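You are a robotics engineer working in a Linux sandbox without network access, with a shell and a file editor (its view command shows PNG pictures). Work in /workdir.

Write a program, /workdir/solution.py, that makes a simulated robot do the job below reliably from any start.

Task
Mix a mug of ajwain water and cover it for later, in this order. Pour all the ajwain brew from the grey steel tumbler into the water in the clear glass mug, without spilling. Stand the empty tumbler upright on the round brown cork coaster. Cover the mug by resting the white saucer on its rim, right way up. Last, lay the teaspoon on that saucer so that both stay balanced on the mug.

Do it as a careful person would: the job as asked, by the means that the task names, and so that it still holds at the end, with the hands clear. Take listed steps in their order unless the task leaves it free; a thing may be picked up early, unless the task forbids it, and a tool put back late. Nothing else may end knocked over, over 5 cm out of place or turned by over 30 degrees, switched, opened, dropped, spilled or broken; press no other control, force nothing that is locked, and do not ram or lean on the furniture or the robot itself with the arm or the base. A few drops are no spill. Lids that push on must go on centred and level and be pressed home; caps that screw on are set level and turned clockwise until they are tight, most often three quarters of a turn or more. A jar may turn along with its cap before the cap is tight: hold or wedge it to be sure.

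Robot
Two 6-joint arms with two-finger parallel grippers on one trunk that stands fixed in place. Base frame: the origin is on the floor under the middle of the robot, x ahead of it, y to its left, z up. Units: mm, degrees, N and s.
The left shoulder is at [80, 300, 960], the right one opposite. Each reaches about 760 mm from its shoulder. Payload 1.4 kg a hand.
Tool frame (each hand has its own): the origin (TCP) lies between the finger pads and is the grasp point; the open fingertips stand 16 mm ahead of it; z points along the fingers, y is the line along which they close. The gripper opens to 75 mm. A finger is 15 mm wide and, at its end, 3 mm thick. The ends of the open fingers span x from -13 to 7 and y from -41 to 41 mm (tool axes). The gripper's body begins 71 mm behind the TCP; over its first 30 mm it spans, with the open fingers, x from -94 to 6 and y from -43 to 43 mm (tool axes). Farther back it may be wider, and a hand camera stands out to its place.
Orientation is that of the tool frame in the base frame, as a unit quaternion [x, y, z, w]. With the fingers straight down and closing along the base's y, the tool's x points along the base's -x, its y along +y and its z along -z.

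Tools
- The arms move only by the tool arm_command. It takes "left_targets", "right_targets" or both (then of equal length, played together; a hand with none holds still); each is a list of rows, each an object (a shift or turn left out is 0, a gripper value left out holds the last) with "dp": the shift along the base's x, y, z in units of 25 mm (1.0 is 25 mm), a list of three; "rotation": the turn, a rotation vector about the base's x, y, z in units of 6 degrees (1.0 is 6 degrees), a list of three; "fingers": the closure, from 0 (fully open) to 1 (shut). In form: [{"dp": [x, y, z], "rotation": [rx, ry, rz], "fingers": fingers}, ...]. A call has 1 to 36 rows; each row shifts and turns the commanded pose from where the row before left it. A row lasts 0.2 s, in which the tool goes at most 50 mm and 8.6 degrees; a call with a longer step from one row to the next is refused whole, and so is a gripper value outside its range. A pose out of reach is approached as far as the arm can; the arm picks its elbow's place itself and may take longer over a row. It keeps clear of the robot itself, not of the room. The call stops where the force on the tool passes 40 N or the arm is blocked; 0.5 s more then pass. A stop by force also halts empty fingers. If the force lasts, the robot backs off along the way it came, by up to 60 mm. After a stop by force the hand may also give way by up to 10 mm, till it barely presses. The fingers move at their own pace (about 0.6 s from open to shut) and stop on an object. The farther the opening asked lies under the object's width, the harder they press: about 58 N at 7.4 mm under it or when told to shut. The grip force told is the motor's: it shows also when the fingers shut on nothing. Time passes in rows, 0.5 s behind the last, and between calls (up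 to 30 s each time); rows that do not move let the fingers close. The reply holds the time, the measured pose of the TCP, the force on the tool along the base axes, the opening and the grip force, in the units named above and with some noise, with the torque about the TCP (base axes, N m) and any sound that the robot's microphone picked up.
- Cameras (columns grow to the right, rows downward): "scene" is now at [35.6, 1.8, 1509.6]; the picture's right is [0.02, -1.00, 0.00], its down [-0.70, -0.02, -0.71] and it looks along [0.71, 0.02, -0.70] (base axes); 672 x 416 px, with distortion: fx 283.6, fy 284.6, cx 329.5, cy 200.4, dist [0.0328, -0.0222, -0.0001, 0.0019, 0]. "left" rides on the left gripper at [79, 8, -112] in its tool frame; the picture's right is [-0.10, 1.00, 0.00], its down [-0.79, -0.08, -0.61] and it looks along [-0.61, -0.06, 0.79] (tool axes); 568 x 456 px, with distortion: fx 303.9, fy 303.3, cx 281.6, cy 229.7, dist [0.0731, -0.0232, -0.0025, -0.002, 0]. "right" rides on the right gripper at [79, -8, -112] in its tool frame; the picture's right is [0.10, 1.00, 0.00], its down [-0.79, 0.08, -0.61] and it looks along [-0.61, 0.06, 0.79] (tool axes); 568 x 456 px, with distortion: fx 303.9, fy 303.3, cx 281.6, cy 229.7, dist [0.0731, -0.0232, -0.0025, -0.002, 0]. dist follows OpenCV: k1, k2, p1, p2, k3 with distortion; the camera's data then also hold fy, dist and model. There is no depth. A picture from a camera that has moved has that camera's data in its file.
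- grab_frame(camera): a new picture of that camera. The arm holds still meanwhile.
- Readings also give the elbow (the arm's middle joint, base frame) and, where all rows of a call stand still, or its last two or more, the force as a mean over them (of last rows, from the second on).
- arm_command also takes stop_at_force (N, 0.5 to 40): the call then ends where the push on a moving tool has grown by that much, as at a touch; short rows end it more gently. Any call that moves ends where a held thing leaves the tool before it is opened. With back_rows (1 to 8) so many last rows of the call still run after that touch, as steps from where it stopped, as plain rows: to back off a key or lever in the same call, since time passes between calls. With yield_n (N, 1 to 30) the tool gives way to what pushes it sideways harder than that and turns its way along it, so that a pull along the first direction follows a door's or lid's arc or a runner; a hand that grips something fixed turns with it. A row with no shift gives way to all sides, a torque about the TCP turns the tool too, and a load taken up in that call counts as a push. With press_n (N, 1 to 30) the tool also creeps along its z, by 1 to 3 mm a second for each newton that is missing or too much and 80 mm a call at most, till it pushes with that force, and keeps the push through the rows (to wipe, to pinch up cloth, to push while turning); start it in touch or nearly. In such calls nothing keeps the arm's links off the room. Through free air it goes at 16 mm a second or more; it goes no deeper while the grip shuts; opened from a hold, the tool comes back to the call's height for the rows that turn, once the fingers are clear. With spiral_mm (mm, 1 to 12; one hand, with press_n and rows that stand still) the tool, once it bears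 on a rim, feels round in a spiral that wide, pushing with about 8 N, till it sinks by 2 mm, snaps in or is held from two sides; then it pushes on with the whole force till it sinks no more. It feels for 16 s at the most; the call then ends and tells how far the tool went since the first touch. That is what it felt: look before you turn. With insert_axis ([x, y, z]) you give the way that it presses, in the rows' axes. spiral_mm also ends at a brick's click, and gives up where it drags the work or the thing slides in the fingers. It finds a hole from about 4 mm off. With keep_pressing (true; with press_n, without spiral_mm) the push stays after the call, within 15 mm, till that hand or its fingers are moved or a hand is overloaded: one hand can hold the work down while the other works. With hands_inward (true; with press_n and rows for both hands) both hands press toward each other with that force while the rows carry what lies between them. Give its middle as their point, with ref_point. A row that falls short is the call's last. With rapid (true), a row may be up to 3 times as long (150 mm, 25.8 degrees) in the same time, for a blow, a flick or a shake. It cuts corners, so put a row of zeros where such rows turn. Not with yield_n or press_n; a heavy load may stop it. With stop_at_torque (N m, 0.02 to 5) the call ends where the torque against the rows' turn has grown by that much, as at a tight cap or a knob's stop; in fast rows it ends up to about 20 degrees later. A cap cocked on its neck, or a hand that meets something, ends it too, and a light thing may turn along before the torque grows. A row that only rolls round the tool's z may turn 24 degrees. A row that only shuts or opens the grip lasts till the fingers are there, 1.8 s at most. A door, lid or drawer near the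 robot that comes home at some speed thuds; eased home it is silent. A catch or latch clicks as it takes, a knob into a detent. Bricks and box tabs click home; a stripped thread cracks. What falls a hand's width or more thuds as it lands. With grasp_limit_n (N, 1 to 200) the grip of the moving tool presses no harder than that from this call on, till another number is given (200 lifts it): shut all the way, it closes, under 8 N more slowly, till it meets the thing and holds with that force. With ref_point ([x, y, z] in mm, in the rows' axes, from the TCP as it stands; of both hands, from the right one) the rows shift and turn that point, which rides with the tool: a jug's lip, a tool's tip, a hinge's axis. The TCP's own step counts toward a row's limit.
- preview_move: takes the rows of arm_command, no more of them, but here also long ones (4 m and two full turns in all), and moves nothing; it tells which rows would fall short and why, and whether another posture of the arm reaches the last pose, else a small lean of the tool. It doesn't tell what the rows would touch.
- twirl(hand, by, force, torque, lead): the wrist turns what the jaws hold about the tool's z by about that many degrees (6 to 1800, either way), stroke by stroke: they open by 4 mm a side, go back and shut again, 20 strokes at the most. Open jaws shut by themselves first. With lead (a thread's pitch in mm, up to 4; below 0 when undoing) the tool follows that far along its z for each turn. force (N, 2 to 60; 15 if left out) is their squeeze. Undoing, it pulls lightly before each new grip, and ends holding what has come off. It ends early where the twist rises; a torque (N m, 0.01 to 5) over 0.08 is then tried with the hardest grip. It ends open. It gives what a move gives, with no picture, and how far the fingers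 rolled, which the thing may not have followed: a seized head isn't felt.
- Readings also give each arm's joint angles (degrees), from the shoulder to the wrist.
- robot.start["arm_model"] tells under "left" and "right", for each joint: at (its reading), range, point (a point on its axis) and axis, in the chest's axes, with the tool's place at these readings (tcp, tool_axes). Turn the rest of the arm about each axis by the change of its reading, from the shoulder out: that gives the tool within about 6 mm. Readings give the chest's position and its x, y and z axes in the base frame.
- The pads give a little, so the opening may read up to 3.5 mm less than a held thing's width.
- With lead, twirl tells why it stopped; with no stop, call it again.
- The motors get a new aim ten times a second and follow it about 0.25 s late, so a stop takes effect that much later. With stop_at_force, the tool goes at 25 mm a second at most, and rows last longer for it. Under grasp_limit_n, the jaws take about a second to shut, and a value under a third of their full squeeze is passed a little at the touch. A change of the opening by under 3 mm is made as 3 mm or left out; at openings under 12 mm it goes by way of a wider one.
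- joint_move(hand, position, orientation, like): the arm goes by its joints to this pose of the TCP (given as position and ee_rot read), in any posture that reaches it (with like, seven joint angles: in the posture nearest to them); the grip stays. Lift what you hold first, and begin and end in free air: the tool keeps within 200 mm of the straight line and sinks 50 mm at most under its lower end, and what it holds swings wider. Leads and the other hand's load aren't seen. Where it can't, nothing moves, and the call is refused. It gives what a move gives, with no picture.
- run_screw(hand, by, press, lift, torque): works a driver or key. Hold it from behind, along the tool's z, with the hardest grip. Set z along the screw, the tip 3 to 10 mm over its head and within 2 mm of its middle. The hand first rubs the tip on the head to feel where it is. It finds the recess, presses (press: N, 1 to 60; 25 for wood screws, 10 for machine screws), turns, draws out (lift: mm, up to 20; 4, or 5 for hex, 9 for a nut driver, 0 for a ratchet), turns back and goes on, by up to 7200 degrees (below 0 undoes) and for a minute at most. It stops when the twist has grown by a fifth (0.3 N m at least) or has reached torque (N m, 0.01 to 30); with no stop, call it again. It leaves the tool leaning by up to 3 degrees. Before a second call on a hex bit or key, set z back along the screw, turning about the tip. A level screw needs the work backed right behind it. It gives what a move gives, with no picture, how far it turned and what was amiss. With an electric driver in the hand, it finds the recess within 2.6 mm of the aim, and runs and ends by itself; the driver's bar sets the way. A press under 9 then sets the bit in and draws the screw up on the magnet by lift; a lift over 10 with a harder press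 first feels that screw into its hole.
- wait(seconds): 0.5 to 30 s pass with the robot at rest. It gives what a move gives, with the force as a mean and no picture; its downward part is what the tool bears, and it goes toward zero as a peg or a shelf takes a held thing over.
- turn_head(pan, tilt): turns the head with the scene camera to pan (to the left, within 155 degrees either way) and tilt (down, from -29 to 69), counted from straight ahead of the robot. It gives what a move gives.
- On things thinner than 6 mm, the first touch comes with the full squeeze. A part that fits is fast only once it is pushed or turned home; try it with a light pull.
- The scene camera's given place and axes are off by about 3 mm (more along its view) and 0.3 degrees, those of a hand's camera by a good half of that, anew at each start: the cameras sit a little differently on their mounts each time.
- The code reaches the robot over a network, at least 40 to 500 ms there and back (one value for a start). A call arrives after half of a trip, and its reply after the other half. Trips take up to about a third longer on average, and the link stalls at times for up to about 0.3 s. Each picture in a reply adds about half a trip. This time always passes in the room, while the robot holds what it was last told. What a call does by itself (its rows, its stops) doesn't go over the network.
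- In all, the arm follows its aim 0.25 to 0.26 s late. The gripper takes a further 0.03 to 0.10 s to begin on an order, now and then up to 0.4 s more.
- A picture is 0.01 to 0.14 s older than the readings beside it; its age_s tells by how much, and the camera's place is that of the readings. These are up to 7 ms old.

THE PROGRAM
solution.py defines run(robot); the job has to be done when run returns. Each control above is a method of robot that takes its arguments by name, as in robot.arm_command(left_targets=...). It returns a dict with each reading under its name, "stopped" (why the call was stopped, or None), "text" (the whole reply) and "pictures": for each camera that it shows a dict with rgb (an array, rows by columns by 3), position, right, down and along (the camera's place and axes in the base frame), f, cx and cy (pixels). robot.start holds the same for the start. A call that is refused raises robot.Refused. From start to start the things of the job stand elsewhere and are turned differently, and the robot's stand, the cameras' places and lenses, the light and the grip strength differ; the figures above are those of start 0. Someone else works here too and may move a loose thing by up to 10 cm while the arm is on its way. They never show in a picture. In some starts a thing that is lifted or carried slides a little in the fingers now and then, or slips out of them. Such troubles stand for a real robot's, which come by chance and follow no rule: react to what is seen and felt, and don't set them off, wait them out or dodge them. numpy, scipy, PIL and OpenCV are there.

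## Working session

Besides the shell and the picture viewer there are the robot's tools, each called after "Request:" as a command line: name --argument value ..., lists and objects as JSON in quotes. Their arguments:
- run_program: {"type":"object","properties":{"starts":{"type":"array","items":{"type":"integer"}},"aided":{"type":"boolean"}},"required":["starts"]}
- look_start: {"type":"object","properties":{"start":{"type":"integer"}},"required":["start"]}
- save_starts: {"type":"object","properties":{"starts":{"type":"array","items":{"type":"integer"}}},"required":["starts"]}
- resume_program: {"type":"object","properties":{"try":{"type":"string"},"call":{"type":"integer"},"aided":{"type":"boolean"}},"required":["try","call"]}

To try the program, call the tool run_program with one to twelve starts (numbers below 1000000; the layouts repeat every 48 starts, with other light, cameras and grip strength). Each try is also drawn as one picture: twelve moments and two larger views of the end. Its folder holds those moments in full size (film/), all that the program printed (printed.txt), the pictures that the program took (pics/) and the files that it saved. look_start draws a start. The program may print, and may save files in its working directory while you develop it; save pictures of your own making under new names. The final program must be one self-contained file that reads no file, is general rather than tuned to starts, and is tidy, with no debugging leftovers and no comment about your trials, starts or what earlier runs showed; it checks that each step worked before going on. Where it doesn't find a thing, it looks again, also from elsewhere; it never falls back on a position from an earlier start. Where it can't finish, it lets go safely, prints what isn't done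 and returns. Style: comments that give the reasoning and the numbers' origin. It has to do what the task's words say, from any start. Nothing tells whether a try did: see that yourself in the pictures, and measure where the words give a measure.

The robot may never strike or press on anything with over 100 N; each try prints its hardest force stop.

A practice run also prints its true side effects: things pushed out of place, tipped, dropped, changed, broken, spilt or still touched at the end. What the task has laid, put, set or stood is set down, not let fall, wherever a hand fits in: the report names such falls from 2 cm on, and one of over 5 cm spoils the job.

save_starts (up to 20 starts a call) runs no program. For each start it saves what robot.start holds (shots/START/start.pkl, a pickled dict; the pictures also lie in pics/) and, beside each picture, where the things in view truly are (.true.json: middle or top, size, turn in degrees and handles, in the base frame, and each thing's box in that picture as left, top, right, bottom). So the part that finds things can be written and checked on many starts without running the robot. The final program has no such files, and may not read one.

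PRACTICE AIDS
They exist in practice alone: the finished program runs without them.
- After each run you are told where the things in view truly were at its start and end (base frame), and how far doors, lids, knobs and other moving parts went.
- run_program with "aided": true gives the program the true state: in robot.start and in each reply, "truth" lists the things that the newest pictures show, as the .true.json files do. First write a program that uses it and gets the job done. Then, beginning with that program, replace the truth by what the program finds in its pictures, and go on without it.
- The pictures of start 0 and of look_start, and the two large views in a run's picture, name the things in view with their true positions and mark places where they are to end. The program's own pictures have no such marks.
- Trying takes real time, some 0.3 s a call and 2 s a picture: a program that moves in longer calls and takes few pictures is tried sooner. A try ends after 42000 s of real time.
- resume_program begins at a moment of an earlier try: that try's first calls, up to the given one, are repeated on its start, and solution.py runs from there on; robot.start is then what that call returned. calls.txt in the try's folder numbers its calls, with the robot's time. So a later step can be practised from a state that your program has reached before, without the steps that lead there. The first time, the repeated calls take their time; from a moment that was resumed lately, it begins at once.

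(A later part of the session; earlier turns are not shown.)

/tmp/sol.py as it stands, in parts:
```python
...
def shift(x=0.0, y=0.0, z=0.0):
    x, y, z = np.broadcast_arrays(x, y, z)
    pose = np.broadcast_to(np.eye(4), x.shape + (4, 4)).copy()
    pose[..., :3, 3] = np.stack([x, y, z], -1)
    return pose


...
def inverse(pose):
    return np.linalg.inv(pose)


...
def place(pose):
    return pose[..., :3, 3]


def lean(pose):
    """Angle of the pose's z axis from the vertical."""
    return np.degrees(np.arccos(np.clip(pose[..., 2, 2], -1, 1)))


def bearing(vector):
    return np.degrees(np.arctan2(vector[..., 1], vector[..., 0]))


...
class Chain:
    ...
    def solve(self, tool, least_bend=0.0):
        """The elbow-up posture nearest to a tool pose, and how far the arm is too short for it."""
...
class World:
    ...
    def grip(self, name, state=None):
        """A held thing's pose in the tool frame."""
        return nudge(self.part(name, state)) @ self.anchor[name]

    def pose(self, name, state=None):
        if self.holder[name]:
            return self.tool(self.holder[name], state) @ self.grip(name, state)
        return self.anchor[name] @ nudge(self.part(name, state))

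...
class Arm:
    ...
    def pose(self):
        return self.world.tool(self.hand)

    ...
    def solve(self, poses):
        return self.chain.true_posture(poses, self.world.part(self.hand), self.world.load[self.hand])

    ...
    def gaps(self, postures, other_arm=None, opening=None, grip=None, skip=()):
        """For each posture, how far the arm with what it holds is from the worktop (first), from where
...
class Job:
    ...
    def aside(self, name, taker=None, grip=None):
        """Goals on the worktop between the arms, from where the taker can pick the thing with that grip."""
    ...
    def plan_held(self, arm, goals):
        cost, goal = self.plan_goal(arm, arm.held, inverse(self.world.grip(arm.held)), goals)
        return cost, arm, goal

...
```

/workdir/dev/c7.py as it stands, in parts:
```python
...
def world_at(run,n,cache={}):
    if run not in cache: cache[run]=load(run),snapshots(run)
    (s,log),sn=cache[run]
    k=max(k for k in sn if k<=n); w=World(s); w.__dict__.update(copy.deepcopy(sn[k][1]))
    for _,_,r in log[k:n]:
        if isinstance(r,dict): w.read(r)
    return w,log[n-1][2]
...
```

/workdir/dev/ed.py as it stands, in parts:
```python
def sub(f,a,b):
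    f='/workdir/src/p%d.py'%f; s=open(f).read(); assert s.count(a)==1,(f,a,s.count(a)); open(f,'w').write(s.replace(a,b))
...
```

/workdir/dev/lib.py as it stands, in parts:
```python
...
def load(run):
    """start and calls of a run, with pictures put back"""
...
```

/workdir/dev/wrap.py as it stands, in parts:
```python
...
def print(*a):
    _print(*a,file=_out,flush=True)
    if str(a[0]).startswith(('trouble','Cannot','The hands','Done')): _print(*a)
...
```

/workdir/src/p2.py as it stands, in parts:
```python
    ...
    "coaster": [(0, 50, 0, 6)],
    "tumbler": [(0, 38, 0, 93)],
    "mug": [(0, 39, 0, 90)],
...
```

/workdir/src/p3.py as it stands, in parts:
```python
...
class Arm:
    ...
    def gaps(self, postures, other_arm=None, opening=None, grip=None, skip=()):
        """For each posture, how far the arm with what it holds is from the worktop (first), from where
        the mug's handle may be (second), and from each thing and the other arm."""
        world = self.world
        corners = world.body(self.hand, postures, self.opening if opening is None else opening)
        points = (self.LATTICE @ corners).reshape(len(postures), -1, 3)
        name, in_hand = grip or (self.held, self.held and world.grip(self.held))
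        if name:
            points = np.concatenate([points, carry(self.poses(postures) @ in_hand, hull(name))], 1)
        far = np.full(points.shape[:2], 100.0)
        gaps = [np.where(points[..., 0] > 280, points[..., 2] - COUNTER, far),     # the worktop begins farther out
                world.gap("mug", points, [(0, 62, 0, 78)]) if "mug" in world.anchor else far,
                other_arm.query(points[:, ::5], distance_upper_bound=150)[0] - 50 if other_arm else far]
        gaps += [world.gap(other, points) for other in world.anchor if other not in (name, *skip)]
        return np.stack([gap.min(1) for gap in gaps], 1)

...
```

```bash
cd /workdir; head -c 29000 src/p4.py
```

```text
# ---------------------------------------------------------------- how things are held and moved

WEIGHT = {"tumbler": 1.4, "saucer": 1.7, "teaspoon": 0.2}
EMPTY_TUMBLER = 0.8
SQUEEZE = {"tumbler": 18, "saucer": 50, "teaspoon": 40}
JAWS = {"tumbler": OPEN, "saucer": 22, "teaspoon": 30}       # opening on the way in and out
LEAST_WIDTH = {"tumbler": 50, "saucer": 0.6, "teaspoon": 0.6}
MOST_WIDTH = {"tumbler": 72, "saucer": 10, "teaspoon": 14}
# To where the fingers withdraw, and from where they come in, in the tool frame. As far as the arm's reach
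# allows, the hand comes to the teaspoon steeper than it grips, so that its camera looks down on it.
WITHDRAW = {"tumbler": shift(8, 0, -62), "saucer": shift(0, 0, -45), "teaspoon": shift(-25, 0, -40)}
APPROACHES = {name: pose[None] for name, pose in WITHDRAW.items()}
APPROACHES["teaspoon"] = shift([-30, -20, -5], 0, [-35, -55, -65]) @ turn("y", np.array([22.0, 12, 0]))
# How far a thing may shift and swivel in the fingers, along and about the tool's axes.
IN_HAND = {"tumbler": [3, 1, 3, 1.5, 4, 1.5], "saucer": [3, 1.5, 3, 5, 3, 2], "teaspoon": [0] * 6}
RELAY = 50                                                   # the cost of setting a thing down for a new grip
CENTRED = {"tumbler": 35, "saucer": 8, "teaspoon": 110}     # how far each may sit from its base's middle
TRIES, ATTEMPTS = 8, 4


def grips(name):
    """Ways to hold a thing: the tool's poses in the thing's frame, each with how poor it is."""
    if name == "tumbler":
        # From the side, with its axis 12 mm beyond the TCP so that the fingers pass behind the lip. A
        # flatter hand reaches farther, but must grip higher to keep its camera off the worktop.
        return zip(shift(-12, 0, [58, 63, 72, 72]) @ aim(0, np.array([22.0, 19, 16, 24])), [0, 10, 35, 35])
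    if name == "saucer":
        # By the rim, along its slope, the lower fingertip just over the worktop.
        return zip(shift(-73, 0, 20) @ aim(0, 28, np.array([90.0, -90])), [0, 0])
    # By the edges of the handle, from behind or from over the bowl, the fingertips on the worktop. Toward
    # the bowl the handle stands higher, and so lies deeper between the pads.
    x, heading, pitch = grid([-45, -25, -5, 10], [0, 180], [39, 50, 70])
    tips = 16 * np.sin(np.radians(pitch)) + 7 * np.cos(np.radians(pitch))
    return zip(shift(x, 0, tips) @ turn("z", heading) @ shift(-6) @ aim(0, pitch),
               np.interp(x, [-45, -25, -5, 10], [35, 10, 0, 5]) + np.abs(pitch - 50) / 5)


def at(pose):
    """The upright pose at the same place."""
    return shift(*place(pose))


def leaning(name, poses, degrees):
    """Poses in which a thing stands on the edge of its foot, tipped toward its x or back."""
    foot = {"tumbler": 26, "saucer": 40, "teaspoon": 60}[name]
    return shift(0, 0, foot * np.abs(np.sin(np.radians(degrees)))) @ poses @ turn("y", degrees)


TILTS = np.array([0.0, 13, 25, 35, 45, 53, 60, 68, 75, 83, 90, 98, 106])


def pouring(height):
    """The tumbler's poses over the mug, as it tips toward x about its lip. The lip sinks and comes in
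    as the wall below it swings clear; it stays short of the middle, as the stream runs forward."""
    inward = np.interp(TILTS, [0, 25, 45, 53, 75], [-85, -58, -28, -19, -12])
    over = np.interp(TILTS, [45, 60, 75], [20, 8, 0])
    return shift(inward, 0, 90 + height + over) @ turn("y", TILTS) @ shift(-37, 0, -93)


class Job:
    def __init__(self, robot):
        self.robot, self.world = robot, World(robot.start)
        self.arms = {hand: Arm(robot, self.world, hand) for hand in SIDES}
        self.weight, self.hidden, self.pours = dict(WEIGHT), set(), 0

    # ------------------------------------------------------------ looking

    def picture(self, camera):
        return self.world.develop(camera, self.robot.grab_frame(camera=camera)["pictures"][camera])

    def look(self, camera, sought=(), anywhere=False):
        """Takes a picture and follows every known thing in it; tells which were seen. It searches for the
        sought things, and in the wide view of the head for all that are not where they were."""
        world, picture = self.world, self.picture(camera)
        seen = {name: world.check(picture, name) for name in DRUMS if name in world.anchor}
        for name in DRUMS:
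            missed = name in sought and not seen.get(name) or camera == "scene" and seen.get(name) is False
            if missed and not world.holder.get(name):
                seen[name] = world.find(picture, name, anywhere)
        return seen

    def park(self, *arms):
        """Takes empty hands out of the way and out of the head's view."""
        for arm in arms or self.arms.values():
            home = shift(220, 480 * SIDES[arm.hand], 1050) @ aim(48 * SIDES[arm.hand], 75)
            if not arm.held and length(place(arm.pose) - place(home)) > 40:
                arm.travel(home)

    def other(self, arm):
        return next(other for other in self.arms.values() if other is not arm)

    def search(self, *names):
        """Finds things anywhere: with the head, turned several ways, and then with the hand cameras."""
        missing = list(names)

        def done(camera, anywhere=True):
            seen = self.look(camera, missing, anywhere)
            missing[:] = [name for name in missing if not seen[name]]
            return not missing

        self.park()
        if done("scene", anywhere=False):
            return
        for pan, tilt in ((0, 48), (22, 44), (-22, 44), (0, 62)):
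            self.robot.turn_head(pan=pan, tilt=tilt)
            if done("scene"):
                break
        self.robot.turn_head(pan=0, tilt=48)
        for arm in self.arms.values():
            for (out, pitch), heading in itertools.product(((300, 75), (420, 65)), (-10, -45, 15)):
                if missing and not arm.held:         # from high enough to pass over whatever is not yet found
                    arm.travel(shift(*arm.chain.base) @ turn("z", heading * SIDES[arm.hand])
                               @ shift(out, 0, 110) @ aim(0, pitch))
                    done(arm.hand)
            self.park(arm)
        if missing:
            raise Trouble("cannot find the " + " and the ".join(missing))

    def in_place(self, name, arm):
        """Looks for a thing that the arm is about to work on. Tells whether it still is where it was."""
        before = place(self.world.pose(name))
        seen = [self.look(camera, [name])[name] for camera in ("scene", arm.hand)]
        if not any(seen):                            # the arm is in the way: the other hand takes a look
            helper = self.other(arm)
            for pitch in (40, 65):
                if not any(seen) and self.view(helper, name, pitch, distance=220):
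                    seen.append(self.look(helper.hand, [name])[name])
            self.park(helper)
        if not any(seen) and name in self.hidden:    # it was there all the same when last hidden like this
            self.hidden.remove(name)
            return True
        if not any(seen):
            arm.travel(shift(*arm.chain.base) @ turn("z", 25 * SIDES[arm.hand]) @ shift(330, 0, 130)
                       @ turn("z", -arm.heading(arm.pose)) @ inverse(at(arm.pose)) @ arm.pose, 20)
            self.search(name)
        still = length(place(self.world.pose(name)) - before) < (18 if name == "teaspoon" else 8)
        if still and not any(seen):
            self.hidden.add(name)
        return still and any(seen)

    def view(self, arm, name, pitch, roll=0, distance=130):
        """Points the fingers, and so the hand camera, at a thing from some way off, if there is room."""
        world = self.world
        target = at(world.pose(name)) @ shift(0, 0, HEIGHT[name])
        swing, steeper, less, farther = grid([-45, -30, -15, 0, 15, 30, 45], [-25, -15, -8, 0, 10, 20],
                                             [0, 0.5] if roll else [0], [0, 40, 80, 130, 200, 280])
        poses = target @ aim(arm.heading(target) + swing, pitch + steeper, roll * (1 - less))
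        poses = poses @ shift(0, 0, -distance - farther)
        cost = np.abs(swing) / 2 + np.abs(steeper) + 60 * less + farther / 5
        cost[place(poses)[:, 2] < COUNTER + 70] = np.inf
        points, other_arm = carry(world.pose(name), hull(name)[::3]), arm.other_arm()

        def hidden(pose):
            sight = np.linspace(points, place(pose[0] @ world.seat[arm.hand]), 20)[1:]
            blocked = other_arm.query(sight, distance_upper_bound=30)[0] < 20
            for other in set(world.anchor) - {name}:
                blocked |= world.gap(other, sight) < -2
            return 200 * blocked.any(0).mean()

        index = arm.best(poses[:, None], cost, room=60, extra=hidden, other_arm=other_arm)[1]
        if index is not None:
            arm.travel(poses[index])
        return index is not None

    def survey(self):
        """Finds the things; some views of them in different postures then tell each arm's errors."""
        for arm in self.arms.values():               # a hand may begin below the worktop's edge
            if place(arm.pose)[2] < 1000:
                arm.line(shift(0, 0, 1030 - place(arm.pose)[2]) @ arm.pose, 25)
        self.robot.turn_head(pan=0, tilt=48)
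        self.search(*DRUMS)
        for arm in self.arms.values():
            far_first = sorted(("saucer", "coaster", "tumbler", "mug"),
                               key=lambda name: -length(place(self.world.pose(name)) - arm.chain.base))
            for name, pitch, roll in zip(far_first, (35, 45, 45, 60), (0, 70, -70, 0)):
                if self.view(arm, name, pitch, roll) and not self.look(arm.hand)[name]:
                    self.look("scene")
            self.park(arm)
            self.look("scene")

    # ------------------------------------------------------------ goals
    # A set of goals is a function of the arm. It gives many sequences of the thing's poses, the cost of
    # each, and how they are to be tested for room.

    def over_mug(self, arm):
        mug = at(self.world.pose("mug"))
        swing, spin, sense, height = grid(np.arange(-60, 61, 10), [50, 60, 70, 80, 90, 100], [1, -1], [16, 24, 34, 46])
        toward = arm.heading(mug) + swing - sense * spin
        poses = (mug @ turn("z", toward))[:, None] @ pouring(height[:, None]) @ turn("z", sense * spin)[:, None]
        poses = np.concatenate([poses[:, :1] @ shift(-80), poses], 1)      # from here its camera sees the mug
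        # Tipping away from the robot keeps the tumbler off what stands behind the mug.
        cost = height - 16 + np.abs(swing) / 6 + np.abs(spin - 80) / 3 + 25 * np.maximum(-np.cos(np.radians(toward)), 0)
        cost += 12 * (sense == SIDES[arm.hand])        # from its own side the arm hides less
        return poses, cost, dict(room=12, opening=66)

    def on_coaster(self, arm):
        coaster = at(self.world.pose("coaster"))
        swing, short, tip = grid(np.arange(-60, 61, 4), np.arange(0, 25, 3), np.arange(-12, 13, 2))
        down = coaster @ turn("z", arm.heading(coaster)) @ shift(-short, 0, 6) @ turn("z", swing)
        down = leaning("tumbler", down, tip)
        cost = np.abs(swing) / 6 + short * (1.5 + short / 4) + 2 * np.abs(tip) + tip ** 2 / 4
        return np.stack([shift(0, 0, 20) @ down @ shift(-60), down], 1), cost, dict(room=20, opening=OPEN, skip=["coaster"])

    def on_mug(self, arm):
        mug = at(self.world.pose("mug"))
        swing = np.arange(-90.0, 91, 5)
        down = mug @ turn("z", arm.heading(mug) + swing) @ shift(0, 0, 89)
        return np.stack([down @ shift(-10, 0, 25), down], 1), np.abs(swing) / 6, dict(room=6, opening=10, skip=["mug", "teaspoon"])

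    def on_saucer(self, arm):
        saucer = at(self.world.pose("saucer"))
        yaw, short, along, tip = grid(np.arange(0, 360, 10), [0, 8, 16], [0, -10, -20, -32, -44],
                                      [-12, -8, -4, 0, 4, 8, 14])
        heading = turn("z", arm.heading(saucer))
        down = heading @ shift(-short) @ turn("z", yaw) @ shift(along) @ turn("y", tip)
        # Down until handle or bowl meets the dish. The other end then has a little way to fall.
        x = np.arange(-72, 70, 4)
        underside = carry(down, place(shift(x, 0, np.interp(x, [-72, -45, 5, 48, 70], [1, 3, 11, 0, 6]))))
        over = underside[..., 2] - np.interp(length(underside[..., :2]), *DISH)
        fall = over[:, x > 25].min(1) - over.min(1) + (over[:, x < 0].min(1) - over.min(1)) / 2
        cost = short / 2 + np.abs(along + 10) / 3 + (length(place(down)) / 4) ** 2 + 1.5 * fall
        down = saucer @ shift(0, 0, 4.5 - over.min(1)) @ down       # just short of it: a push would tip the saucer
        start = saucer @ heading @ shift(-15, 0, 22) @ inverse(saucer @ heading) @ down
        return np.stack([start, down], 1), cost, dict(room=10, opening=20, skip=["saucer", "mug"])

    def aside(self, name, taker=None, grip=None):
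        """Goals on the worktop between the arms, from where the taker can pick the thing with that grip."""
        x, y, yaw, tip = grid([500, 530, 560], np.arange(-210, 211, 30), np.arange(0, 360, 15), [0, 6, 12])
        down = shift(x, y, COUNTER) @ turn("z", yaw)
        cost = (x - 500) / 10 + np.abs(y) / 15 + 4 * tip
        if taker:
            alike = 3 if name == "teaspoon" else 72  # a round thing is the same whichever way it is turned
            cost += np.repeat([self.plan_pick(taker, name, grip, pose)[0] for pose in down[::alike]], alike)
        down = leaning(name, down, tip)
        return lambda arm: (np.stack([shift(0, 0, 25) @ down, down], 1), cost, dict(room=40, opening=JAWS[name]))

    # ------------------------------------------------------------ planning

    def plan_pick(self, arm, name, grip, pose):
        """The cost of taking a thing from a pose with this grip, and the tool's best way in."""
        if name == "teaspoon":                       # the closing fingers turn it their way
            swing = np.arange(-30.0, 31, 10)
            tools = at(pose) @ turn("z", bearing(pose[:3, 0])) @ at(grip) @ turn("z", swing) @ inverse(at(grip)) @ grip
            cost = np.abs(swing) * 1.5
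        else:
            swing = np.arange(-90.0, 91, 5)
            tools, cost = pose @ turn("z", arm.heading(pose) - bearing(pose[:3, 0]) + swing) @ grip, np.abs(swing) / 6
        ways = np.vstack([np.stack([tools @ approach, tools], 1) for approach in APPROACHES[name]])
        cost = np.concatenate([cost + 12 * rank for rank in range(len(APPROACHES[name]))])
        cost, index = arm.best(ways, cost, opening=JAWS[name], skip=[name])
        return cost, None if index is None else ways[index]

    def plan_goal(self, arm, name, grip, goals):
        """The cost of the best of the goals with this grip, and that goal."""
        poses, costs, how = goals(arm)
        cost, index = arm.best(poses @ grip, costs, grip=(name, inverse(grip)), **how)
        return cost, None if index is None else poses[index]

    def plan_held(self, arm, goals):
        cost, goal = self.plan_goal(arm, arm.held, inverse(self.world.grip(arm.held)), goals)
        return cost, arm, goal

    def holds(self, name, goals):
        """Each arm and grip with the cost of taking the thing to the goals with it, the best first."""
        options = [(poor + self.plan_goal(arm, name, grip, goals)[0], arm, grip)
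                   for arm in self.arms.values() for grip, poor in grips(name)]
        return sorted(options, key=lambda option: option[0])

    def choose(self, name, holds, later=None):
        """The best of these holds when the cost of getting it, and of a later goal, is counted in."""
        best = np.inf, None, None
        for cost, arm, grip in holds:
            if cost < best[0]:
                cost += self.plan_pick(arm, name, grip, self.world.pose(name))[0]
                if later:
                    cost += min(self.plan_goal(arm, name, grip, later)[0], RELAY)
                if cost < best[0]:
                    best = cost, arm, grip
        return best

    def fetch(self, name, goals, later=None):
        """Gets a thing into a hand that can take it to the goals, if need be by setting it down for a
        new grip. Gives that arm and the best goal."""
        for _ in range(TRIES):
            holder, holds = self.arms.get(self.world.holder[name]), self.holds(name, goals)
            ideal = holds[0][0]
            cost, arm, way = self.plan_held(holder, goals) if holder else self.choose(name, holds, later)
            relayed = False
            if ideal + RELAY * (2 if later and not holder else 1) < cost:
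                aside = self.aside(name, *holds[0][1:])
                relay = self.plan_held(holder, aside) if holder else self.choose(name, self.holds(name, aside))
                relayed = relay[0] + ideal + RELAY < cost
                if relayed:
                    cost, arm, way = relay
            print("fetch", name, cost, ideal, relayed)
            if not np.isfinite(cost):
                raise Trouble(f"neither arm can take the {name} to its place")
            if not holder:
                self.pick(arm, name, way)
            elif relayed:
                self.hover(arm, way)
                self.set_down(arm, way[-1])
            else:
                return arm, way
        raise Trouble(f"could not get hold of the {name}")

    # ------------------------------------------------------------ handling

    def pick(self, arm, name, grip):
        """Takes a thing. Gives up, with the hand clear, if it has been moved or the grip fails."""
        world = self.world
        self.park(self.other(arm))
        arm.fingers(JAWS[name])
        self.view(arm, name, 60 if name == "teaspoon" else 45, -0.6 * bearing(grip[2, :2] * [-1, 1]))
        if not self.in_place(name, arm):
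            return
        way = self.plan_pick(arm, name, grip, world.pose(name))[1]
        if way is None:
            return
        relative = inverse(world.pose(name)) @ way
        arm.travel(way[0])
        if not self.in_place(name, arm):
            return
        approach, tool = world.pose(name) @ relative
        arm.settle(approach, 4)
        arm.line(tool)
        arm.settle(tool, 2)
        if name == "teaspoon":                       # makes sure that the fingertips are down on the worktop
            arm.line(shift(0, 0, -3) @ tool)
        arm.fingers(0, grasp_limit_n=SQUEEZE[name])
        if not LEAST_WIDTH[name] < arm.opening < MOST_WIDTH[name]:
            return self.let_go(arm, name)
        world.put(name, arm.pose @ inverse(grip), IN_HAND[name], arm.hand)
        world.load[arm.hand] = self.weight[name]
        arm.line(shift(0, 0, 30) @ arm.pose)
        self.check_grip(arm)

    def check_grip(self, arm):
        """Looks how the held thing sits in the fingers now."""
        name = arm.held
        for widen in (1, 2.5):
            self.world.put(name, self.world.pose(name), widen * np.array(IN_HAND[name]), arm.hand)
            if self.look(arm.hand)[name] is not False:
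                return
        self.world.put(name, self.world.pose(name), IN_HAND[name], arm.hand)

    def tool_for(self, arm, poses):
        """Where the tool must be for the held thing to have these poses."""
        return poses @ inverse(self.world.grip(arm.held))

    def hover(self, arm, goal):
        arm.travel(self.tool_for(arm, goal[0]), 20)
        self.check_grip(arm)

    def bring(self, name, goals, base, later=None):
        """Carries a thing to the start of one of the goals at another thing. Gives the arm and that goal."""
        for _ in range(TRIES):
            arm, goal = self.fetch(name, goals, later)
            before = place(self.world.pose(base))
            self.hover(arm, goal)
            if self.in_place(base, arm):
                return arm, shift(*place(self.world.pose(base)) - before) @ goal
        raise Trouble(f"the {base} is never where it was")

    def let_go(self, arm, name):
        arm.fingers(JAWS[name])
        arm.line(arm.pose @ WITHDRAW[name])

    def set_down(self, arm, pose):
        """Lowers the held thing until it rests, lets go and withdraws."""
        name, tool = arm.held, self.tool_for(arm, pose)
        arm.line(shift(0, 0, 8) @ tool)
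        arm.settle(shift(0, 0, 8) @ tool, 3.5)
        arm.line(shift(0, 0, -2) @ tool, 4)
        if name == "tumbler":
            self.bottom_out(arm, tool)
        self.world.release(name)
        arm.follow(arm.posture, 4)                   # the arm stops bearing the weight
        self.let_go(arm, name)

    def bottom_out(self, arm, tool):
        """Makes sure that the tumbler is down. Let go from higher up, it would hang in the open fingers
        by its lip. If it is not, the hand camera is likely on the worktop: the next try keeps that higher."""
        for _ in range(2):
            if place(arm.pose)[2] > place(tool)[2] + 4:
                arm.line(shift(0, 0, -2) @ tool, 4)
        if place(arm.pose)[2] > place(tool)[2] + 8:
            arm.headroom += 4
            arm.line(shift(0, 0, 25) @ tool)
            raise Trouble("the tumbler does not come down")

    def clear_hands(self):
        """After a slip or a stop: empty hands open, back out the way they point, and park."""
        for arm in self.arms.values():
            if not arm.held and place(arm.pose)[0] > 280:
                arm.fingers(max(arm.opening, JAWS["teaspoon"]))
                arm.line(shift(0, 0, 15) @ arm.pose @ shift(0, 0, -55))
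        self.park()

    def give_up(self):
        """Stands whatever is still held on a free spot of the worktop, and takes the hands away."""
        for arm in self.arms.values():
            if arm.held:
                goal = self.plan_held(arm, self.aside(arm.held))[2]
                if goal is None:
                    raise Trouble(f"no free spot for the {arm.held}, which the {arm.hand} hand still holds")
                self.hover(arm, goal)
                self.set_down(arm, goal[-1])
        self.park()

    # ------------------------------------------------------------ the steps

    def pour(self):
        """Tips the tumbler out over the mug, following it in the fingers as it goes."""
        world = self.world
        if not world.holder["tumbler"]:
            self.search("tumbler")
        arm, goal = self.bring("tumbler", self.over_mug, "mug", self.on_coaster)
        plain_water = world.water_colour(self.picture(arm.hand))

        def move(poses, pace):
            arm.follow(arm.solve(self.tool_for(arm, poses))[0], pace)

        try:
            move(goal[:6], 14)
            for stretch in (goal[6:8], goal[8:11], goal[11:], goal[-1:]):
                self.check_grip(arm)
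                world.load[arm.hand] = np.interp(lean(stretch[-1]), [60, 95], [self.weight["tumbler"], EMPTY_TUMBLER])
                move(stretch, 5)
            self.robot.wait(seconds=3)               # the last of it drains
            tipped = lean(world.pose("tumbler"))
            self.weight["tumbler"] = world.load[arm.hand]
        finally:
            if arm.held:                             # back the same way, so that drips still land in the mug
                move(goal[lean(goal) < lean(world.pose("tumbler")) + 1][::-1], 16)
        self.check_grip(arm)
        tinted = length(world.water_colour(self.picture(arm.hand)) - plain_water)
        print("tint", tipped, tinted)
        # The brew tints the water. A tumbler that has been upended over the mug twice is empty anyway.
        self.pours += tipped > 97
        if tipped <= 97 or tinted < 0.04 and self.pours < 2:
            raise Trouble("the brew has not been seen to go into the mug")

    def rests_on(self, name, base):
        """Looks where a thing is, with the hands out of the way. Tells whether it sits well on its base."""
        world = self.world

        def centred():
            return length((place(world.pose(name)) - place(world.pose(base)))[:2]) < CENTRED[name]

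        if name == "teaspoon" and centred():
            self.search(base)
            if world.dark_share(self.picture("scene")) > 0.02:       # it covers a twentieth of the dish
                return True
        self.search(name)
        return centred() and name != "teaspoon"

    def put_on(self, name, goals, base):
        if self.world.holder[name] or not self.rests_on(name, base):
            arm, goal = self.bring(name, goals, base)
            self.set_down(arm, goal[-1])
            if not self.rests_on(name, base):
                raise Trouble(f"the {name} does not sit well on the {base}")

    def insist(self, step):
        """Carries out a step; after trouble it clears the hands and starts that step afresh."""
        for attempts_left in reversed(range(ATTEMPTS)):
            try:
                return step()
            except (Trouble, self.robot.Refused) as trouble:
                print("trouble:", trouble)
                self.clear_hands()
                if not attempts_left:
                    raise


def run(robot):
    job = Job(robot)
    placing = [("stand the tumbler on the coaster", lambda: job.put_on("tumbler", job.on_coaster, "coaster")),
               ("cover the mug with the saucer", lambda: job.put_on("saucer", job.on_mug, "mug")),
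               ("lay the teaspoon on the saucer", lambda: job.put_on("teaspoon", job.on_saucer, "saucer"))]
    steps = [("find the things", job.survey), ("pour the brew into the mug", job.pour)]
    steps += 2 * placing                             # the second round checks that it all still holds
    try:
        while steps:
            job.insist(steps[0][1])
            steps.pop(0)
        print("Done.")
    except (Trouble, robot.Refused) as trouble:
        print(f"Cannot go on: {trouble}. Not done:", "; ".join(dict(steps)))
        try:
            job.give_up()
        except (Trouble, robot.Refused) as trouble:
            print(f"The hands are not clear: {trouble}.")
```

```bash
cd /workdir; tail -c +29001 src/p4.py; cat dev/mk.sh dev/simall.sh
```

```text
cd /workdir; cat src/p1.py src/p2.py src/p3.py src/p4.py dev/wrap.py dev/wrap2.py > solution.py; python -c "import ast;ast.parse(open('solution.py').read())"
cd /workdir/dev; export OMP_NUM_THREADS=1; python sim.py "$1[0::2]" > /tmp/a.txt & sleep 2; python sim.py "$1[1::2]" > /tmp/b.txt; wait; cat /tmp/a.txt /tmp/b.txt | sort -n | cut -c1-250
```

```bash
cd /workdir; cat dev/c7.py dev/ed.py dev/wrap.py dev/wrap2.py; cat dev/sim.py; ls runs | tail -8; tail -30 runs/016_start24/dev.txt
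```

```text
from replay import *
def world_at(run,n,cache={}):
    if run not in cache: cache[run]=load(run),snapshots(run)
    (s,log),sn=cache[run]
    k=max(k for k in sn if k<=n); w=World(s); w.__dict__.update(copy.deepcopy(sn[k][1]))
    for _,_,r in log[k:n]:
        if isinstance(r,dict): w.read(r)
    return w,log[n-1][2]
if __name__=='__main__':
  for run,h,ns in (('015_start24','left',[37,39,43,45,52,55,123,126,135,138,141,143]),('015_start24','right',[72,75,103,106]),('015_start40','left',[92,95,106,108,112,114,117,119]),('015_start40','right',[40,71,73,75,78]),('015_start25','right',[73,79,81,84,86]),('015_start34','left',[71,74,77,79]),('015_start30','left',[37,39,67,70,84,85,86,88])):
    for n in ns:
        w,r=world_at(run,n)
        if h+'_position' not in r: continue
        T=w.tool(h); b=w.body(h,w.posture[h],w.opening[h])
        print(run[-2:],n,h[0],'tcp',place(T).round(),'h %.1f pitch %.1f'%(T[2,3]-910,lean(T)-90),'low body %.0f cam %.0f'%(b[0][:,2].min()-910,b[2][:,2].min()-910),'camx %.0f'%b[2][:,0].mean(),'F',r[h+'_wrist_force'],'T',r[h+'_ft_torque'])
def sub(f,a,b):
    f='/workdir/src/p%d.py'%f; s=open(f).read(); assert s.count(a)==1,(f,a,s.count(a)); open(f,'w').write(s.replace(a,b))
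def cut(f,a,b,new):
    f='/workdir/src/p%d.py'%f; s=open(f).read(); assert s.count(a)==1,(f,a,s.count(a)); i=s.index(a); j=s.index(b,i) if b else len(s); open(f,'w').write(s[:i]+new+s[j:])


# ---- development wrapper
import pickle as _pk, traceback as _tb
np.set_printoptions(precision=1, suppress=True, linewidth=200)
_TN={'saucer':'saucer','coaster':'coaster','tumbler':'steel tumbler','mug':'rim of the glass mug','teaspoon':'teaspoon'}
class _Proxy:
    def __init__(s, r): s.r=r; s.start=r.start; s.Refused=r.Refused; s.log=[]; s.truth=r.start.get('truth',[]); s.clock=0
    def __getattr__(s, k):
        def f(**kw):
            try: rep=getattr(s.r,k)(**kw)
            except s.r.Refused as e:
                s.log.append((k,kw,('refused',str(e)))); print('REFUSED',k,e); raise
            small={a:b for a,b in rep.items() if a!='pictures'}
            small['pictures']={c:{a:b for a,b in p.items() if a!='rgb'} for c,p in rep.get('pictures',{}).items()}
            s.log.append((k,kw,small)); s.clock=rep.get('clock',s.clock)
            if rep.get('truth'): s.truth=rep['truth']
            extra=[l for l in rep['text'].split('\n') if l.split(':')[0] not in rep and l.strip() and l!='taken']
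            if rep['stopped'] or extra: print('   [%d] %s stopped=%s %s'%(len(s.log),k,rep['stopped'],' / '.join(extra)[:300]))
            return rep
        return f
def tr(robot,name):
    for t in robot.truth:
        if t['name']==_TN[name]: return 'true %s tilt %s yaw %s'%(np.array(t.get('centre') or t.get('top')).astype(int),t.get('tilt'),t.get('yaw'))+str({k:v for k,v in t.items() if k not in('name','centre','top','size','yaw','tilt','foot_top_z','box','handles')} or '')
    return name+' not in truth'
_run=run
_out=open('dev.txt','w'); _print=print
def print(*a):
    _print(*a,file=_out,flush=True)
    if str(a[0]).startswith(('trouble','Cannot','The hands','Done')): _print(*a)
def run(robot):
    p=_Proxy(robot)
    try: _run(p)
    except Exception: print(_tb.format_exc()); _print(_tb.format_exc()[-200:])
    _pk.dump((robot.start,p.log),open('log.pkl','wb'))
def _note(arm, what, name=None, tool=None):
    job=_J[0]; r=job.robot; w=job.world; name=name or arm.held or _J[1]
    if r.truth: r.grab_frame(camera=arm.hand)
    e=''
    if tool is not None:
        e=step_of(arm.pose@inverse(tool)); e[:3]=place(arm.pose)-place(tool); e='err %s'%e
    est=''
    if name in w.anchor: P=w.pose(name); est='%s %.0f'%(place(P@shift(0,0,HEIGHT[name]/2)),lean(P))+(' yaw %.0f'%bearing(P[:3,0]) if name=='teaspoon' else '')
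    print('%4d #%d %-7s %s %s w %.1f | est %s | %s'%(r.clock,len(r.log),what,arm.hand[0],e,arm.opening,est,tr(r,name) if r.truth and name else ''))
_J=[None,None]
def _wrap(cls,name,after=None,before=None):
    f=getattr(cls,name)
    def g(self,*a,**k):
        if before: before(self,*a,**k)
        out=f(self,*a,**k)
        if after: after(self,*a,**k)
        return out
    setattr(cls,name,g)
_wrap(Job,'__init__',lambda s,r: _J.__setitem__(0,s))
def _pk0(s,arm,name,grip):
    _J[1]=name; print('PICK',name,arm.hand,np.argmin([abs(g-grip).sum() for g,_ in grips(name)]))
_wrap(Job,'pick',before=_pk0)
_wrap(Arm,'fingers',lambda s,o,**k: (o==0 or s.world.anchor and _J[1] and length(place(s.pose)-place(s.world.pose(_J[1])))<110) and _note(s,'jaws%d'%o))
_wrap(Arm,'line',lambda s,p,*a: _J[1] and _note(s,'line',None,p))
_wrap(Arm,'settle',lambda s,p,w=0: w<4 and _note(s,'settle',None,p))
_wrap(Job,'set_down',before=lambda s,arm,p: print('SET',arm.held,place(p),'lean %.0f'%lean(p),'pitch %.0f'%(lean(s.tool_for(arm,p))-90)))
_look=Job.look
def _look2(self,camera,sought=(),anywhere=False):
    w=self.world; q={}; chk=w.check; fnd=w.find
    def check(p,n):
        w.last=None; r=chk(p,n)
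        if r is not None and n not in q: q[n]='%s%s%s'%(n[:3],'+' if r else '-',('%.2f/%.0f'%w.last) if w.last and (not r or w.last[1]>12 or w.last[0]<.75) else '')
        return r
    def find(p,n,a=False):
        q.setdefault(n,''); b=n in w.anchor and place(w.pose(n)); r=fnd(p,n,a); q[n]+=' find-%s%s'%(n[:3],('=%s'%(place(w.pose(n))-b)[:2] if b is not False else '!') if r else '?'); return r
    w.check=check; w.find=find
    try: out=_look(self,camera,sought,anywhere)
    finally: del w.check, w.find
    o='     #%d %-5s %s'%(len(self.robot.log),camera,' '.join(q.values()))
    for n in w.anchor:
        if w.holder[n]==camera and out[n]: o+=' d%s'%w.part(n)
    last=self.__dict__.setdefault('_t',{})
    for t in self.robot.truth:
        n=[n for n in _TN if _TN[n]==t['name']]
        if not n: continue
        c=np.array(t.get('centre') or t['top'])
        if n[0] in last and length(c-last[n[0]])>2 and not w.holder.get(n[0]): o+=' MOVED %s %s'%(n[0],c-last[n[0]])
        last[n[0]]=c
        if w.holder.get(n[0]): del last[n[0]]
    print(o); return out
Job.look=_look2
_ds=World.dark_share
def _ds2(w,p):
    v=_ds(w,p); print('dark %.3f'%v); return v
World.dark_share=_ds2
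_dev=World.develop; _snap={}
def _develop(w,camera,data):
    _snap[len(_J[0].robot.log)]=(camera,copy.deepcopy({k:getattr(w,k) for k in ('state','cov','posture','opening','load','anchor','holder')})); return _dev(w,camera,data)
World.develop=_develop
_run2=run
def run(robot):
    _run2(robot); _pk.dump(_snap,open('snap.pkl','wb'))
# ---- fault injection (dev only)
_FAULT=None
if _FAULT=='saucer':
    _sd0=Job.set_down
    def _sd1(self,arm,pose,done=[]):
        if arm.held=='saucer' and not done: done.append(1); pose=shift(8,6,0)@pose
        return _sd0(self,arm,pose)
    Job.set_down=_sd1
"""offline: perfect arms, no pictures; exercises the planning on the saved layouts"""
import lib; from lib import *
import traceback
class Fake:
    class Refused(Exception): pass
    def __init__(s,start): s.start=start; s.cmd={h:read_pose(start,h) for h in SIDES}; s.w={h:75. for h in SIDES}; s.rows=0; s.calls=0; s.want=None
    def rep(s):
        r={'stopped':None}
        for h in SIDES: r[h+'_position']=place(s.cmd[h]); r[h+'_ee_rot']=Rotation.from_matrix(s.cmd[h][:3,:3]).as_quat(); r[h+'_grip_width']=s.w[h]; r[h+'_joint angles']=0
        return r
    def arm_command(s,left_targets=None,right_targets=None,**k):
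        h='left' if left_targets else 'right'; rows=left_targets or right_targets; assert len(rows)<=36,len(rows); s.calls+=1; s.rows+=len(rows)
        for row in rows:
            dp=25*np.array(row.get('dp',[0,0,0])); ro=6*np.array(row.get('rotation',[0,0,0])); assert length(dp)<50 and length(ro)<8.6,(dp,ro)
            p=place(s.cmd[h])+dp; s.cmd[h]=nudge(np.r_[0,0,0,ro])@s.cmd[h]; s.cmd[h][:3,3]=p
            if 'fingers' in row: s.w[h]=75*(1-row['fingers']) or {'tumbler':64.5,'saucer':3,'teaspoon':6}[s.want]
        return s.rep()
    def wait(s,**k): return s.rep()
    def joint_move(s,**k): return s.rep()
    def turn_head(s,**k): return s.rep()
lib.ATTEMPTS=1
Arm.STICTION=Arm.STICTION*0; Arm.SOFTNESS=Arm.SOFTNESS*0
_sd=Job.set_down; _pick=Job.pick; _hover=Job.hover
def go(seed,move=None):
    d,T=shot(seed); f=Fake(d); out=[]
    if move: move(T)
    def look(self,camera,sought=(),anywhere=False):
        for name in sought:
            if name not in self.world.anchor: self.world.stand(name,T[name])
        return {n:True for n in DRUMS}
    Job.look=look; Job.picture=lambda *a:None; World.water_colour=lambda *a:np.full(2,np.nan); World.dark_share=lambda *a:1
    def pick(self,arm,name,grip):
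        f.want=name; g=np.argmin([abs(g-grip).sum() for g,_ in grips(name)]); out.append('%s:%s%d'%(name[:3],arm.hand[0].upper(),g)); return _pick(self,arm,name,grip)
    Job.pick=pick
    lib.print=lambda *a: out.append('%.0f%s'%(a[2],'r' if a[4] else '')) if a[0]=='fetch' else a[0]=='tint' or out.append(' '.join(map(str,a)))
    def sd(self,arm,pose):
        n=arm.held; b={'tumbler':'coaster','saucer':'mug','teaspoon':'saucer'}[n]; q,sl=arm.solve(self.tool_for(arm,pose)); off=length((place(pose)-place(self.world.pose(b)))[:2])
        if n!='saucer': out.append('[off %.0f lean %.0f sl %.0f gap %.0f]'%(off,lean(pose),sl,arm.gaps(q[None],opening=JAWS[n],skip=[b,'mug'][:1+(n=='teaspoon')])[0,2:].min()))
        return _sd(self,arm,pose)
    Job.set_down=sd; World.dark_share=lambda w,p:float(place(w.pose('teaspoon'))[2]>950)
    t=time.time()
    try: run(f)
    except Exception as e: out.append('FAIL '+repr(e)+' @'+'>'.join(fr.name for fr in traceback.extract_tb(e.__traceback__)[2:]))
    print(seed,'%.0fs'%(time.time()-t),f.rows//5,' '.join(out),flush=True)
if __name__=='__main__':
    for s in eval(sys.argv[1]): go(s)
015_start34
015_start40
016_start22
016_start24
016_start25
016_start30
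016_start34
016_start40
     #67 scene  find-tum?
     #68 right coa+ tum+
     #70 scene sau+ coa+ tum+ mug+
     #71 right coa+ tum+0.81/18
 170 #74 line    r err [ 0.6 -1.1  1.5  0.3 -0.2 -0.2] w 75.0 | est [499.1 180.3 956.8] 0 | true [503 184 957] tilt 0 yaw 37.0
 176 #80 settle  r err [-0.   0.1 -0.7  0.   0.1 -0. ] w 75.0 | est [499.1 180.3 956.8] 0 | true [503 184 957] tilt 0 yaw 37.0
 178 #82 jaws0   r  w 64.4 | est [499.1 180.3 956.8] 0 | true [503 186 958] tilt 4 yaw 33.0
 180 #84 line    r err [ 1.1 -0.1  1.4  0.2 -0.1 -0. ] w 64.4 | est [499.7 180.3 986.5] 0 | true [504 186 989] tilt 4 yaw 33.0
     #85 right coa+1.00/13 tum+ d[-5.6  0.2  1.3 -0.1  2.1 -0.1]
fetch tumbler 27.03893203879596 68.25328578919584 False
     #87 right coa+ tum-0.63/1 mug+
     #88 right coa+ tum+ mug+ d[-2.9  1.4  2.4 -0.1  3.9 -2.8]
     #89 scene coa+ tea+  find-mug?
     #90 right coa+ tum+0.72/1 mug+0.71/0 d[-2.8  1.4  2.3 -0.1  4.1 -2.9]
     #93 right tum+ d[ 1.5 -0.6 -0.7  0.1 -2.   1.5]
     #95 right tum+0.69/0 d[ 0.2 -0.2 -0.3  0.   0.6  0.5]
     #97 right coa+0.73/2 tum+ d[ 0.7 -0.2 -0.5 -0.   1.2  0.6]
     #99 right coa+0.96/19 tum+0.67/1 d[-0.5 -0.5  1.   0.6 -2.4 -1. ]
     #104 right coa+ tum+0.70/4 mug+ d[-1.3  0.7  0.   0.   4.1 -1.8]
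tint 106.09683608459194 0.12545195
fetch tumbler inf 193.8796325853315 False
trouble: neither arm can take the tumbler to its place
fetch tumbler inf 193.8796325853315 False
trouble: neither arm can take the tumbler to its place
fetch tumbler inf 193.8796325853315 False
trouble: neither arm can take the tumbler to its place
fetch tumbler inf 193.8796325853315 False
trouble: neither arm can take the tumbler to its place
Cannot go on: neither arm can take the tumbler to its place. Not done: stand the tumbler on the coaster; cover the mug with the saucer; lay the teaspoon on the saucer
The hands are not clear: no free spot for the tumbler, which the right hand still holds.
```

```bash
cd /workdir/dev; cat d5.py; cat > c11.py <<'EOF'
from c7 import *
import d5
w,r=world_at('016_start24',105)
job=d5.job(24)
job.world.__dict__.update(w.__dict__)
for h,a in job.arms.items(): a.chain=job.world.chain[h]
arm=job.arms['right']
g=inverse(job.world.grip('tumbler'))
print('grip',place(g),'pitch',lean(g)-90,'heading',bearing(g[:3,2]), 'roll',np.degrees(np.arcsin(g[2,1])))
for n in job.world.anchor: print(n,place(job.world.pose(n)))
print(job.plan_held(arm,job.aside('tumbler'))[0])
poses,cost,how=job.aside('tumbler')(arm)
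q,sl=arm.solve(poses@g)
ok=np.where(sl.min(1)>0.3)[0]
print(len(ok))
for tip in (0,6,12):
    k=[i for i in ok if abs(lean(poses[i,1])-tip)<1]
    G=np.array([arm.gaps(q[i],grip=('tumbler',inverse(g)),opening=75).min(0) for i in k[::7]])
    print(tip,len(k),G[:,0].max(), G[:,2:].min(1).max())
EOF
python c11.py
```

```text
from sim import *
def job(seed):
    d,T=shot(seed); f=Fake(d); j=Job(f)
    for n in T: j.world.stand(n,T[n])
    return j,T
if __name__=='__main__':
  for seed in (22,24):
    j,T=job(seed); w=j.world; w.put('saucer',at(T['mug'])@shift(0,0,89),SET_DOWN); w.put('tumbler',at(T['coaster'])@shift(0,0,6),SET_DOWN)
    for h,arm in j.arms.items():
        print(seed,h,length((place(T['mug'])-arm.chain.base)[:2]))
        poses,costs,how=j.on_saucer(arm)
        for k,(g,poor) in enumerate(grips('teaspoon')):
            q,sl=arm.solve(poses@g); i=sl.min(1).argmax()
            if sl.min(1).max()>-12: print('  ',k,'slack %.1f'%sl.min(1).max(),q[i,1].round(),'n',(sl.min(1)>.3).sum(),arm.gaps(q[i],grip=('teaspoon',inverse(g)),opening=20,skip=['saucer','mug']).min(0).round(),'pick %.0f'%j.plan_pick(arm,'teaspoon',g,T['teaspoon'])[0])Traceback (most recent call last):
  File "/workdir/dev/c11.py", line 5, in <module>
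    job.world.__dict__.update(w.__dict__)
    ^^^^^^^^^
AttributeError: 'tuple' object has no attribute 'world'
```

```bash
cd /workdir/dev; sed -i 's/job=d5.job(24)/job=d5.job(24)[0]/' c11.py; python c11.py
```

```text
grip [-17.04  -0.49  56.34] pitch 11.261129194446909 heading 0.3122165208577844 roll 3.2977632238465806
saucer [ 634.5  -175.65  910.63]
coaster [813.82 224.98 909.64]
tumbler [587.16  38.73 962.14]
mug [723.99 -16.44 909.69]
teaspoon [540.64  48.24 910.  ]
inf
1104
0 387 -24.453933787967003 41.893539184311855
6 371 -3.8640293923110676 60.31343726788109
12 346 -2.3528801285505097 39.197065078569885
```

```bash
cd /workdir; python - <<'EOF'
import json,glob
for s in (40,0,30):
    f=glob.glob(f'shots/{s}/pics/*scene*.true.json')[0]
    d=json.load(open(f))
    for t in (d if isinstance(d,list) else d.get('things',d)):
        if 'mug' in t['name']: print(s,t)
EOF
grep -n "MOVED\|SET\|PICK\|fetch" runs/016_start40/dev.txt | head -40
```

```text
40 {'name': 'glass mug', 'centre': [592.0, 30.0, 955.0], 'size': [108.0, 77.0, 90.0], 'yaw': 84.0, 'tilt': 0, 'foot_top_z': [910.0, 1000.0], 'handles': [[597.0, 80.0, 966.0]], 'box': [264, 122, 310, 171]}
40 {'name': 'rim of the glass mug', 'top': [591.0, 15.0, 1000.0], 'size': [78.0, 78.0], 'yaw': -108.0}
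0 {'name': 'glass mug', 'centre': [638.0, -82.0, 955.0], 'size': [108.0, 77.0, 90.0], 'yaw': 169.0, 'tilt': 0, 'foot_top_z': [910.0, 1000.0], 'handles': [[589.0, -72.0, 966.0]], 'box': [348, 168, 377, 207]}
0 {'name': 'rim of the glass mug', 'top': [653.0, -85.0, 1000.0], 'size': [78.0, 78.0], 'yaw': -23.0}
30 {'name': 'glass mug', 'centre': [632.0, 90.0, 955.0], 'size': [108.0, 77.0, 90.0], 'yaw': 54.0, 'tilt': 0, 'foot_top_z': [910.0, 1000.0], 'handles': [[661.0, 131.0, 966.0]], 'box': [310, 161, 346, 205]}
30 {'name': 'rim of the glass mug', 'top': [623.0, 78.0, 1000.0], 'size': [78.0, 78.0], 'yaw': -138.0}
13:fetch tumbler 62.78757422722351 12.78757422722351 False
14:PICK tumbler right 0
24:fetch tumbler 13.165641980114632 12.792324582708117 False
32:fetch tumbler 62.97093561592926 12.806700363047385 False
33:PICK tumbler right 0
43:fetch tumbler 10.581041204564599 12.757287985395223 False
53:fetch tumbler 35.120097841697266 118.40232621844177 True
55:SET tumbler [500.  150.  912.7] lean 6 pitch 22
61:fetch tumbler 119.636391726049 118.50476229129086 False
62:PICK tumbler left 2
72:fetch tumbler 67.14272417409964 99.72930845694336 False
76:SET tumbler [754.8  32.3 915.6] lean 0 pitch 13
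82:     #144 scene sau+ coa+ tum+ mug-0.39/1 find-mug=[-13.8   3.6] tea+ MOVED mug [-14.   5.   0.]
84:fetch saucer 1.5940446181755932 0.7342351970948656 False
85:PICK saucer right 0
88:     #152 scene sau-0.02/0 find-sau? coa+ tum+ mug+ tea+ MOVED saucer [-27. -93.   0.]
93:fetch saucer 1.5391501017644176 0.7325254454907736 False
94:PICK saucer right 0
104:fetch saucer 0.9532876057779731 0.7286051245356874 False
108:SET saucer [579.3  27.5 999.1] lean 0 pitch 22
117:fetch saucer 52.120024807688104 0.7318216904310533 False
118:PICK saucer left 1
128:fetch saucer 0.948500145194592 0.73486051454571 False
132:SET saucer [572.2  21.6 998.9] lean 0 pitch 22
142:fetch teaspoon 76.73565972898747 9.290115366556371 False
143:PICK teaspoon right 21
154:fetch teaspoon 6.930810422786056 9.310547764677686 False
158:SET teaspoon [ 573.7   21.8 1020.6] lean 4 pitch 35
```

```bash
cd /workdir/dev; cat lib.py; PYTHONPATH=. python - <<'EOF'
from ed import *
sub(2,'''    "tumbler": [(0, 38, 0, 93)],''','''    "tumbler": [(0, 38, 40, 93), (0, 31, 0, 40)],''')
sub(3,'[(0, 62, 0, 78)]','[(0, 70, 0, 78)]')
sub(4,'''np.arange(0, 360, 15), [0, 6, 12])''','''np.arange(0, 360, 15), [0, 6, 12, 18])''')
sub(4,'''            alike = 3 if name == "teaspoon" else 72  # a round''','''            alike = 4 if name == "teaspoon" else 96  # a round''')
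sub(4,'''2 * np.abs(tip) + tip ** 2 / 4
        return np.stack([shift(0, 0, 20) @ down @ shift(-60), down], 1), cost''','''np.abs(tip) + tip ** 2 / 8
        way = [shift(0, 0, 20) @ down @ shift(-60), shift(0, 0, 10) @ down @ shift(-30), down]
        return np.stack(way, 1), cost''')
EOF
grep -n "goal\[" ../src/p4.py
```

```text
import sys,pickle,time,json,glob,os
src=''.join(open(f'/workdir/src/p{i}.py').read() for i in (1,2,3,4) if os.path.exists(f'/workdir/src/p{i}.py'))
open('/tmp/sol.py','w').write(src)
exec(compile(src,'/tmp/sol.py','exec'))
np.set_printoptions(precision=2,suppress=True,linewidth=200)
TN={'saucer':'saucer','coaster':'coaster','tumbler':'steel tumbler','mug':'rim of the glass mug','teaspoon':'teaspoon'}
def truth(lst):
    T={t['name']:t for t in lst}; o={}
    for n,k in TN.items():
        if k in T:
            c=T[k].get('centre') or T[k]['top']; z=T[k]['foot_top_z'][0] if 'foot_top_z' in T[k] else c[2]-90
            o[n]=shift(c[0],c[1],z)@turn('z',T[k]['yaw'] if n=='teaspoon' else 0)
    return o
def shot(s):
    return pickle.load(open(f'/workdir/shots/{s}/start.pkl','rb')), truth(json.load(open(f'/workdir/shots/{s}/pics/000_scene.true.json'))['things'])
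def draw(w,pic,names=None,z=1):
    im=np.clip(255*(pic.rgb[...,::-1]/255)**.7,0,255).astype(np.uint8); im[pic.free<.5]//=2; im[...,0][pic.free<.5]+=30
    im=cv2.resize(im,None,fx=z,fy=z,interpolation=cv2.INTER_CUBIC)
    for n in names or w.anchor:
        if n=='teaspoon': pts=np.vstack([spoon_handle(0),spoon_bowl(24,16)]); px=pic.pixels(carry(inverse(w.eye(pic))@w.pose(n),pts))
        else: pts,px,_,_=w.project(pic,n,looks(n,place(inverse(w.pose(n))@w.eye(pic))),w.state)
        v=w.visible(pic,n,carry(w.pose(n),pts))
        for p,k in zip(px,v):
            if abs(p).max()<2000: cv2.circle(im,tuple(int(round((a+.5)*z-.5)) for a in p),1,(0,255,0) if k else (0,0,255),-1)
    return im
def mosaic(ims,n,out='/workdir/dev/t.png'):
    h=max(i.shape[0] for i in ims);w=max(i.shape[1] for i in ims)
    ims=[cv2.copyMakeBorder(i,0,h-i.shape[0],0,w-i.shape[1],0) for i in ims]
    while len(ims)%n: ims.append(np.zeros_like(ims[0]))
    cv2.imwrite(out,np.vstack([np.hstack(ims[i:i+n]) for i in range(0,len(ims),n)]))
def load(run):
    """start and calls of a run, with pictures put back"""
    if not os.path.isdir(run): run=glob.glob('/workdir/runs/'+run+'*')[0]
    s,log=pickle.load(open(run+'/log.pkl','rb')); files=sorted(f for f in glob.glob(run+'/pics/*.png') if not os.path.basename(f).startswith('000'))
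    for k,kw,r in log:
        if k=='grab_frame':
            f=files.pop(0); assert f.endswith(kw['camera']+'.png'),f
            r['pictures'][kw['camera']]['rgb']=cv2.imread(f)[...,::-1]; r['file']=os.path.basename(f)[:-4]
    return s,log
def frames(run,names=('saucer','coaster','tumbler','mug')):
    """runs the filter over a run's pictures, things starting from the truth; yields before each picture's fits"""
    s,log=load(run); w=World(s); T=truth(s['truth']); T.update(truth(next(r for k,_,r in log if k=='grab_frame')['truth']))
    for n in T: w.put(n,T[n],[1,1,.3,.1,.1,0])
    for k,kw,r in log:
        if k=='grab_frame':
            pic=w.develop(kw['camera'],r['pictures'][kw['camera']]); yield w,pic,r
            for n in names: w.fit(pic,n)
        elif isinstance(r,dict): w.read(r)
def rectify(w,pic,pose,half=60,lo=-15,hi=110,z=5):
    """view of the vertical plane through a thing, facing the eye"""
    e=place(inverse(pose)@w.eye(pic)); F=pose@turn('z',bearing(-e))
    y,h=np.meshgrid(np.arange(half,-half,-1/z),np.arange(hi,lo,-1/z)); X=np.stack([0*y,y,h],-1)
    uv=pic.pixels(carry(inverse(w.eye(pic))@F,X.reshape(-1,3))).reshape(y.shape+(2,))
    return np.clip(255*(sample(pic.rgb,uv)[...,::-1]/255)**.6,0,255).astype(np.uint8),length(e[:2]),e[2]
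355:        arm.travel(self.tool_for(arm, goal[0]), 20)
411:                self.set_down(arm, goal[-1])
428:            move(goal[:6], 14)
429:            for stretch in (goal[6:8], goal[8:11], goal[11:], goal[-1:]):
438:                move(goal[lean(goal) < lean(world.pose("tumbler")) + 1][::-1], 16)
464:            self.set_down(arm, goal[-1])
```

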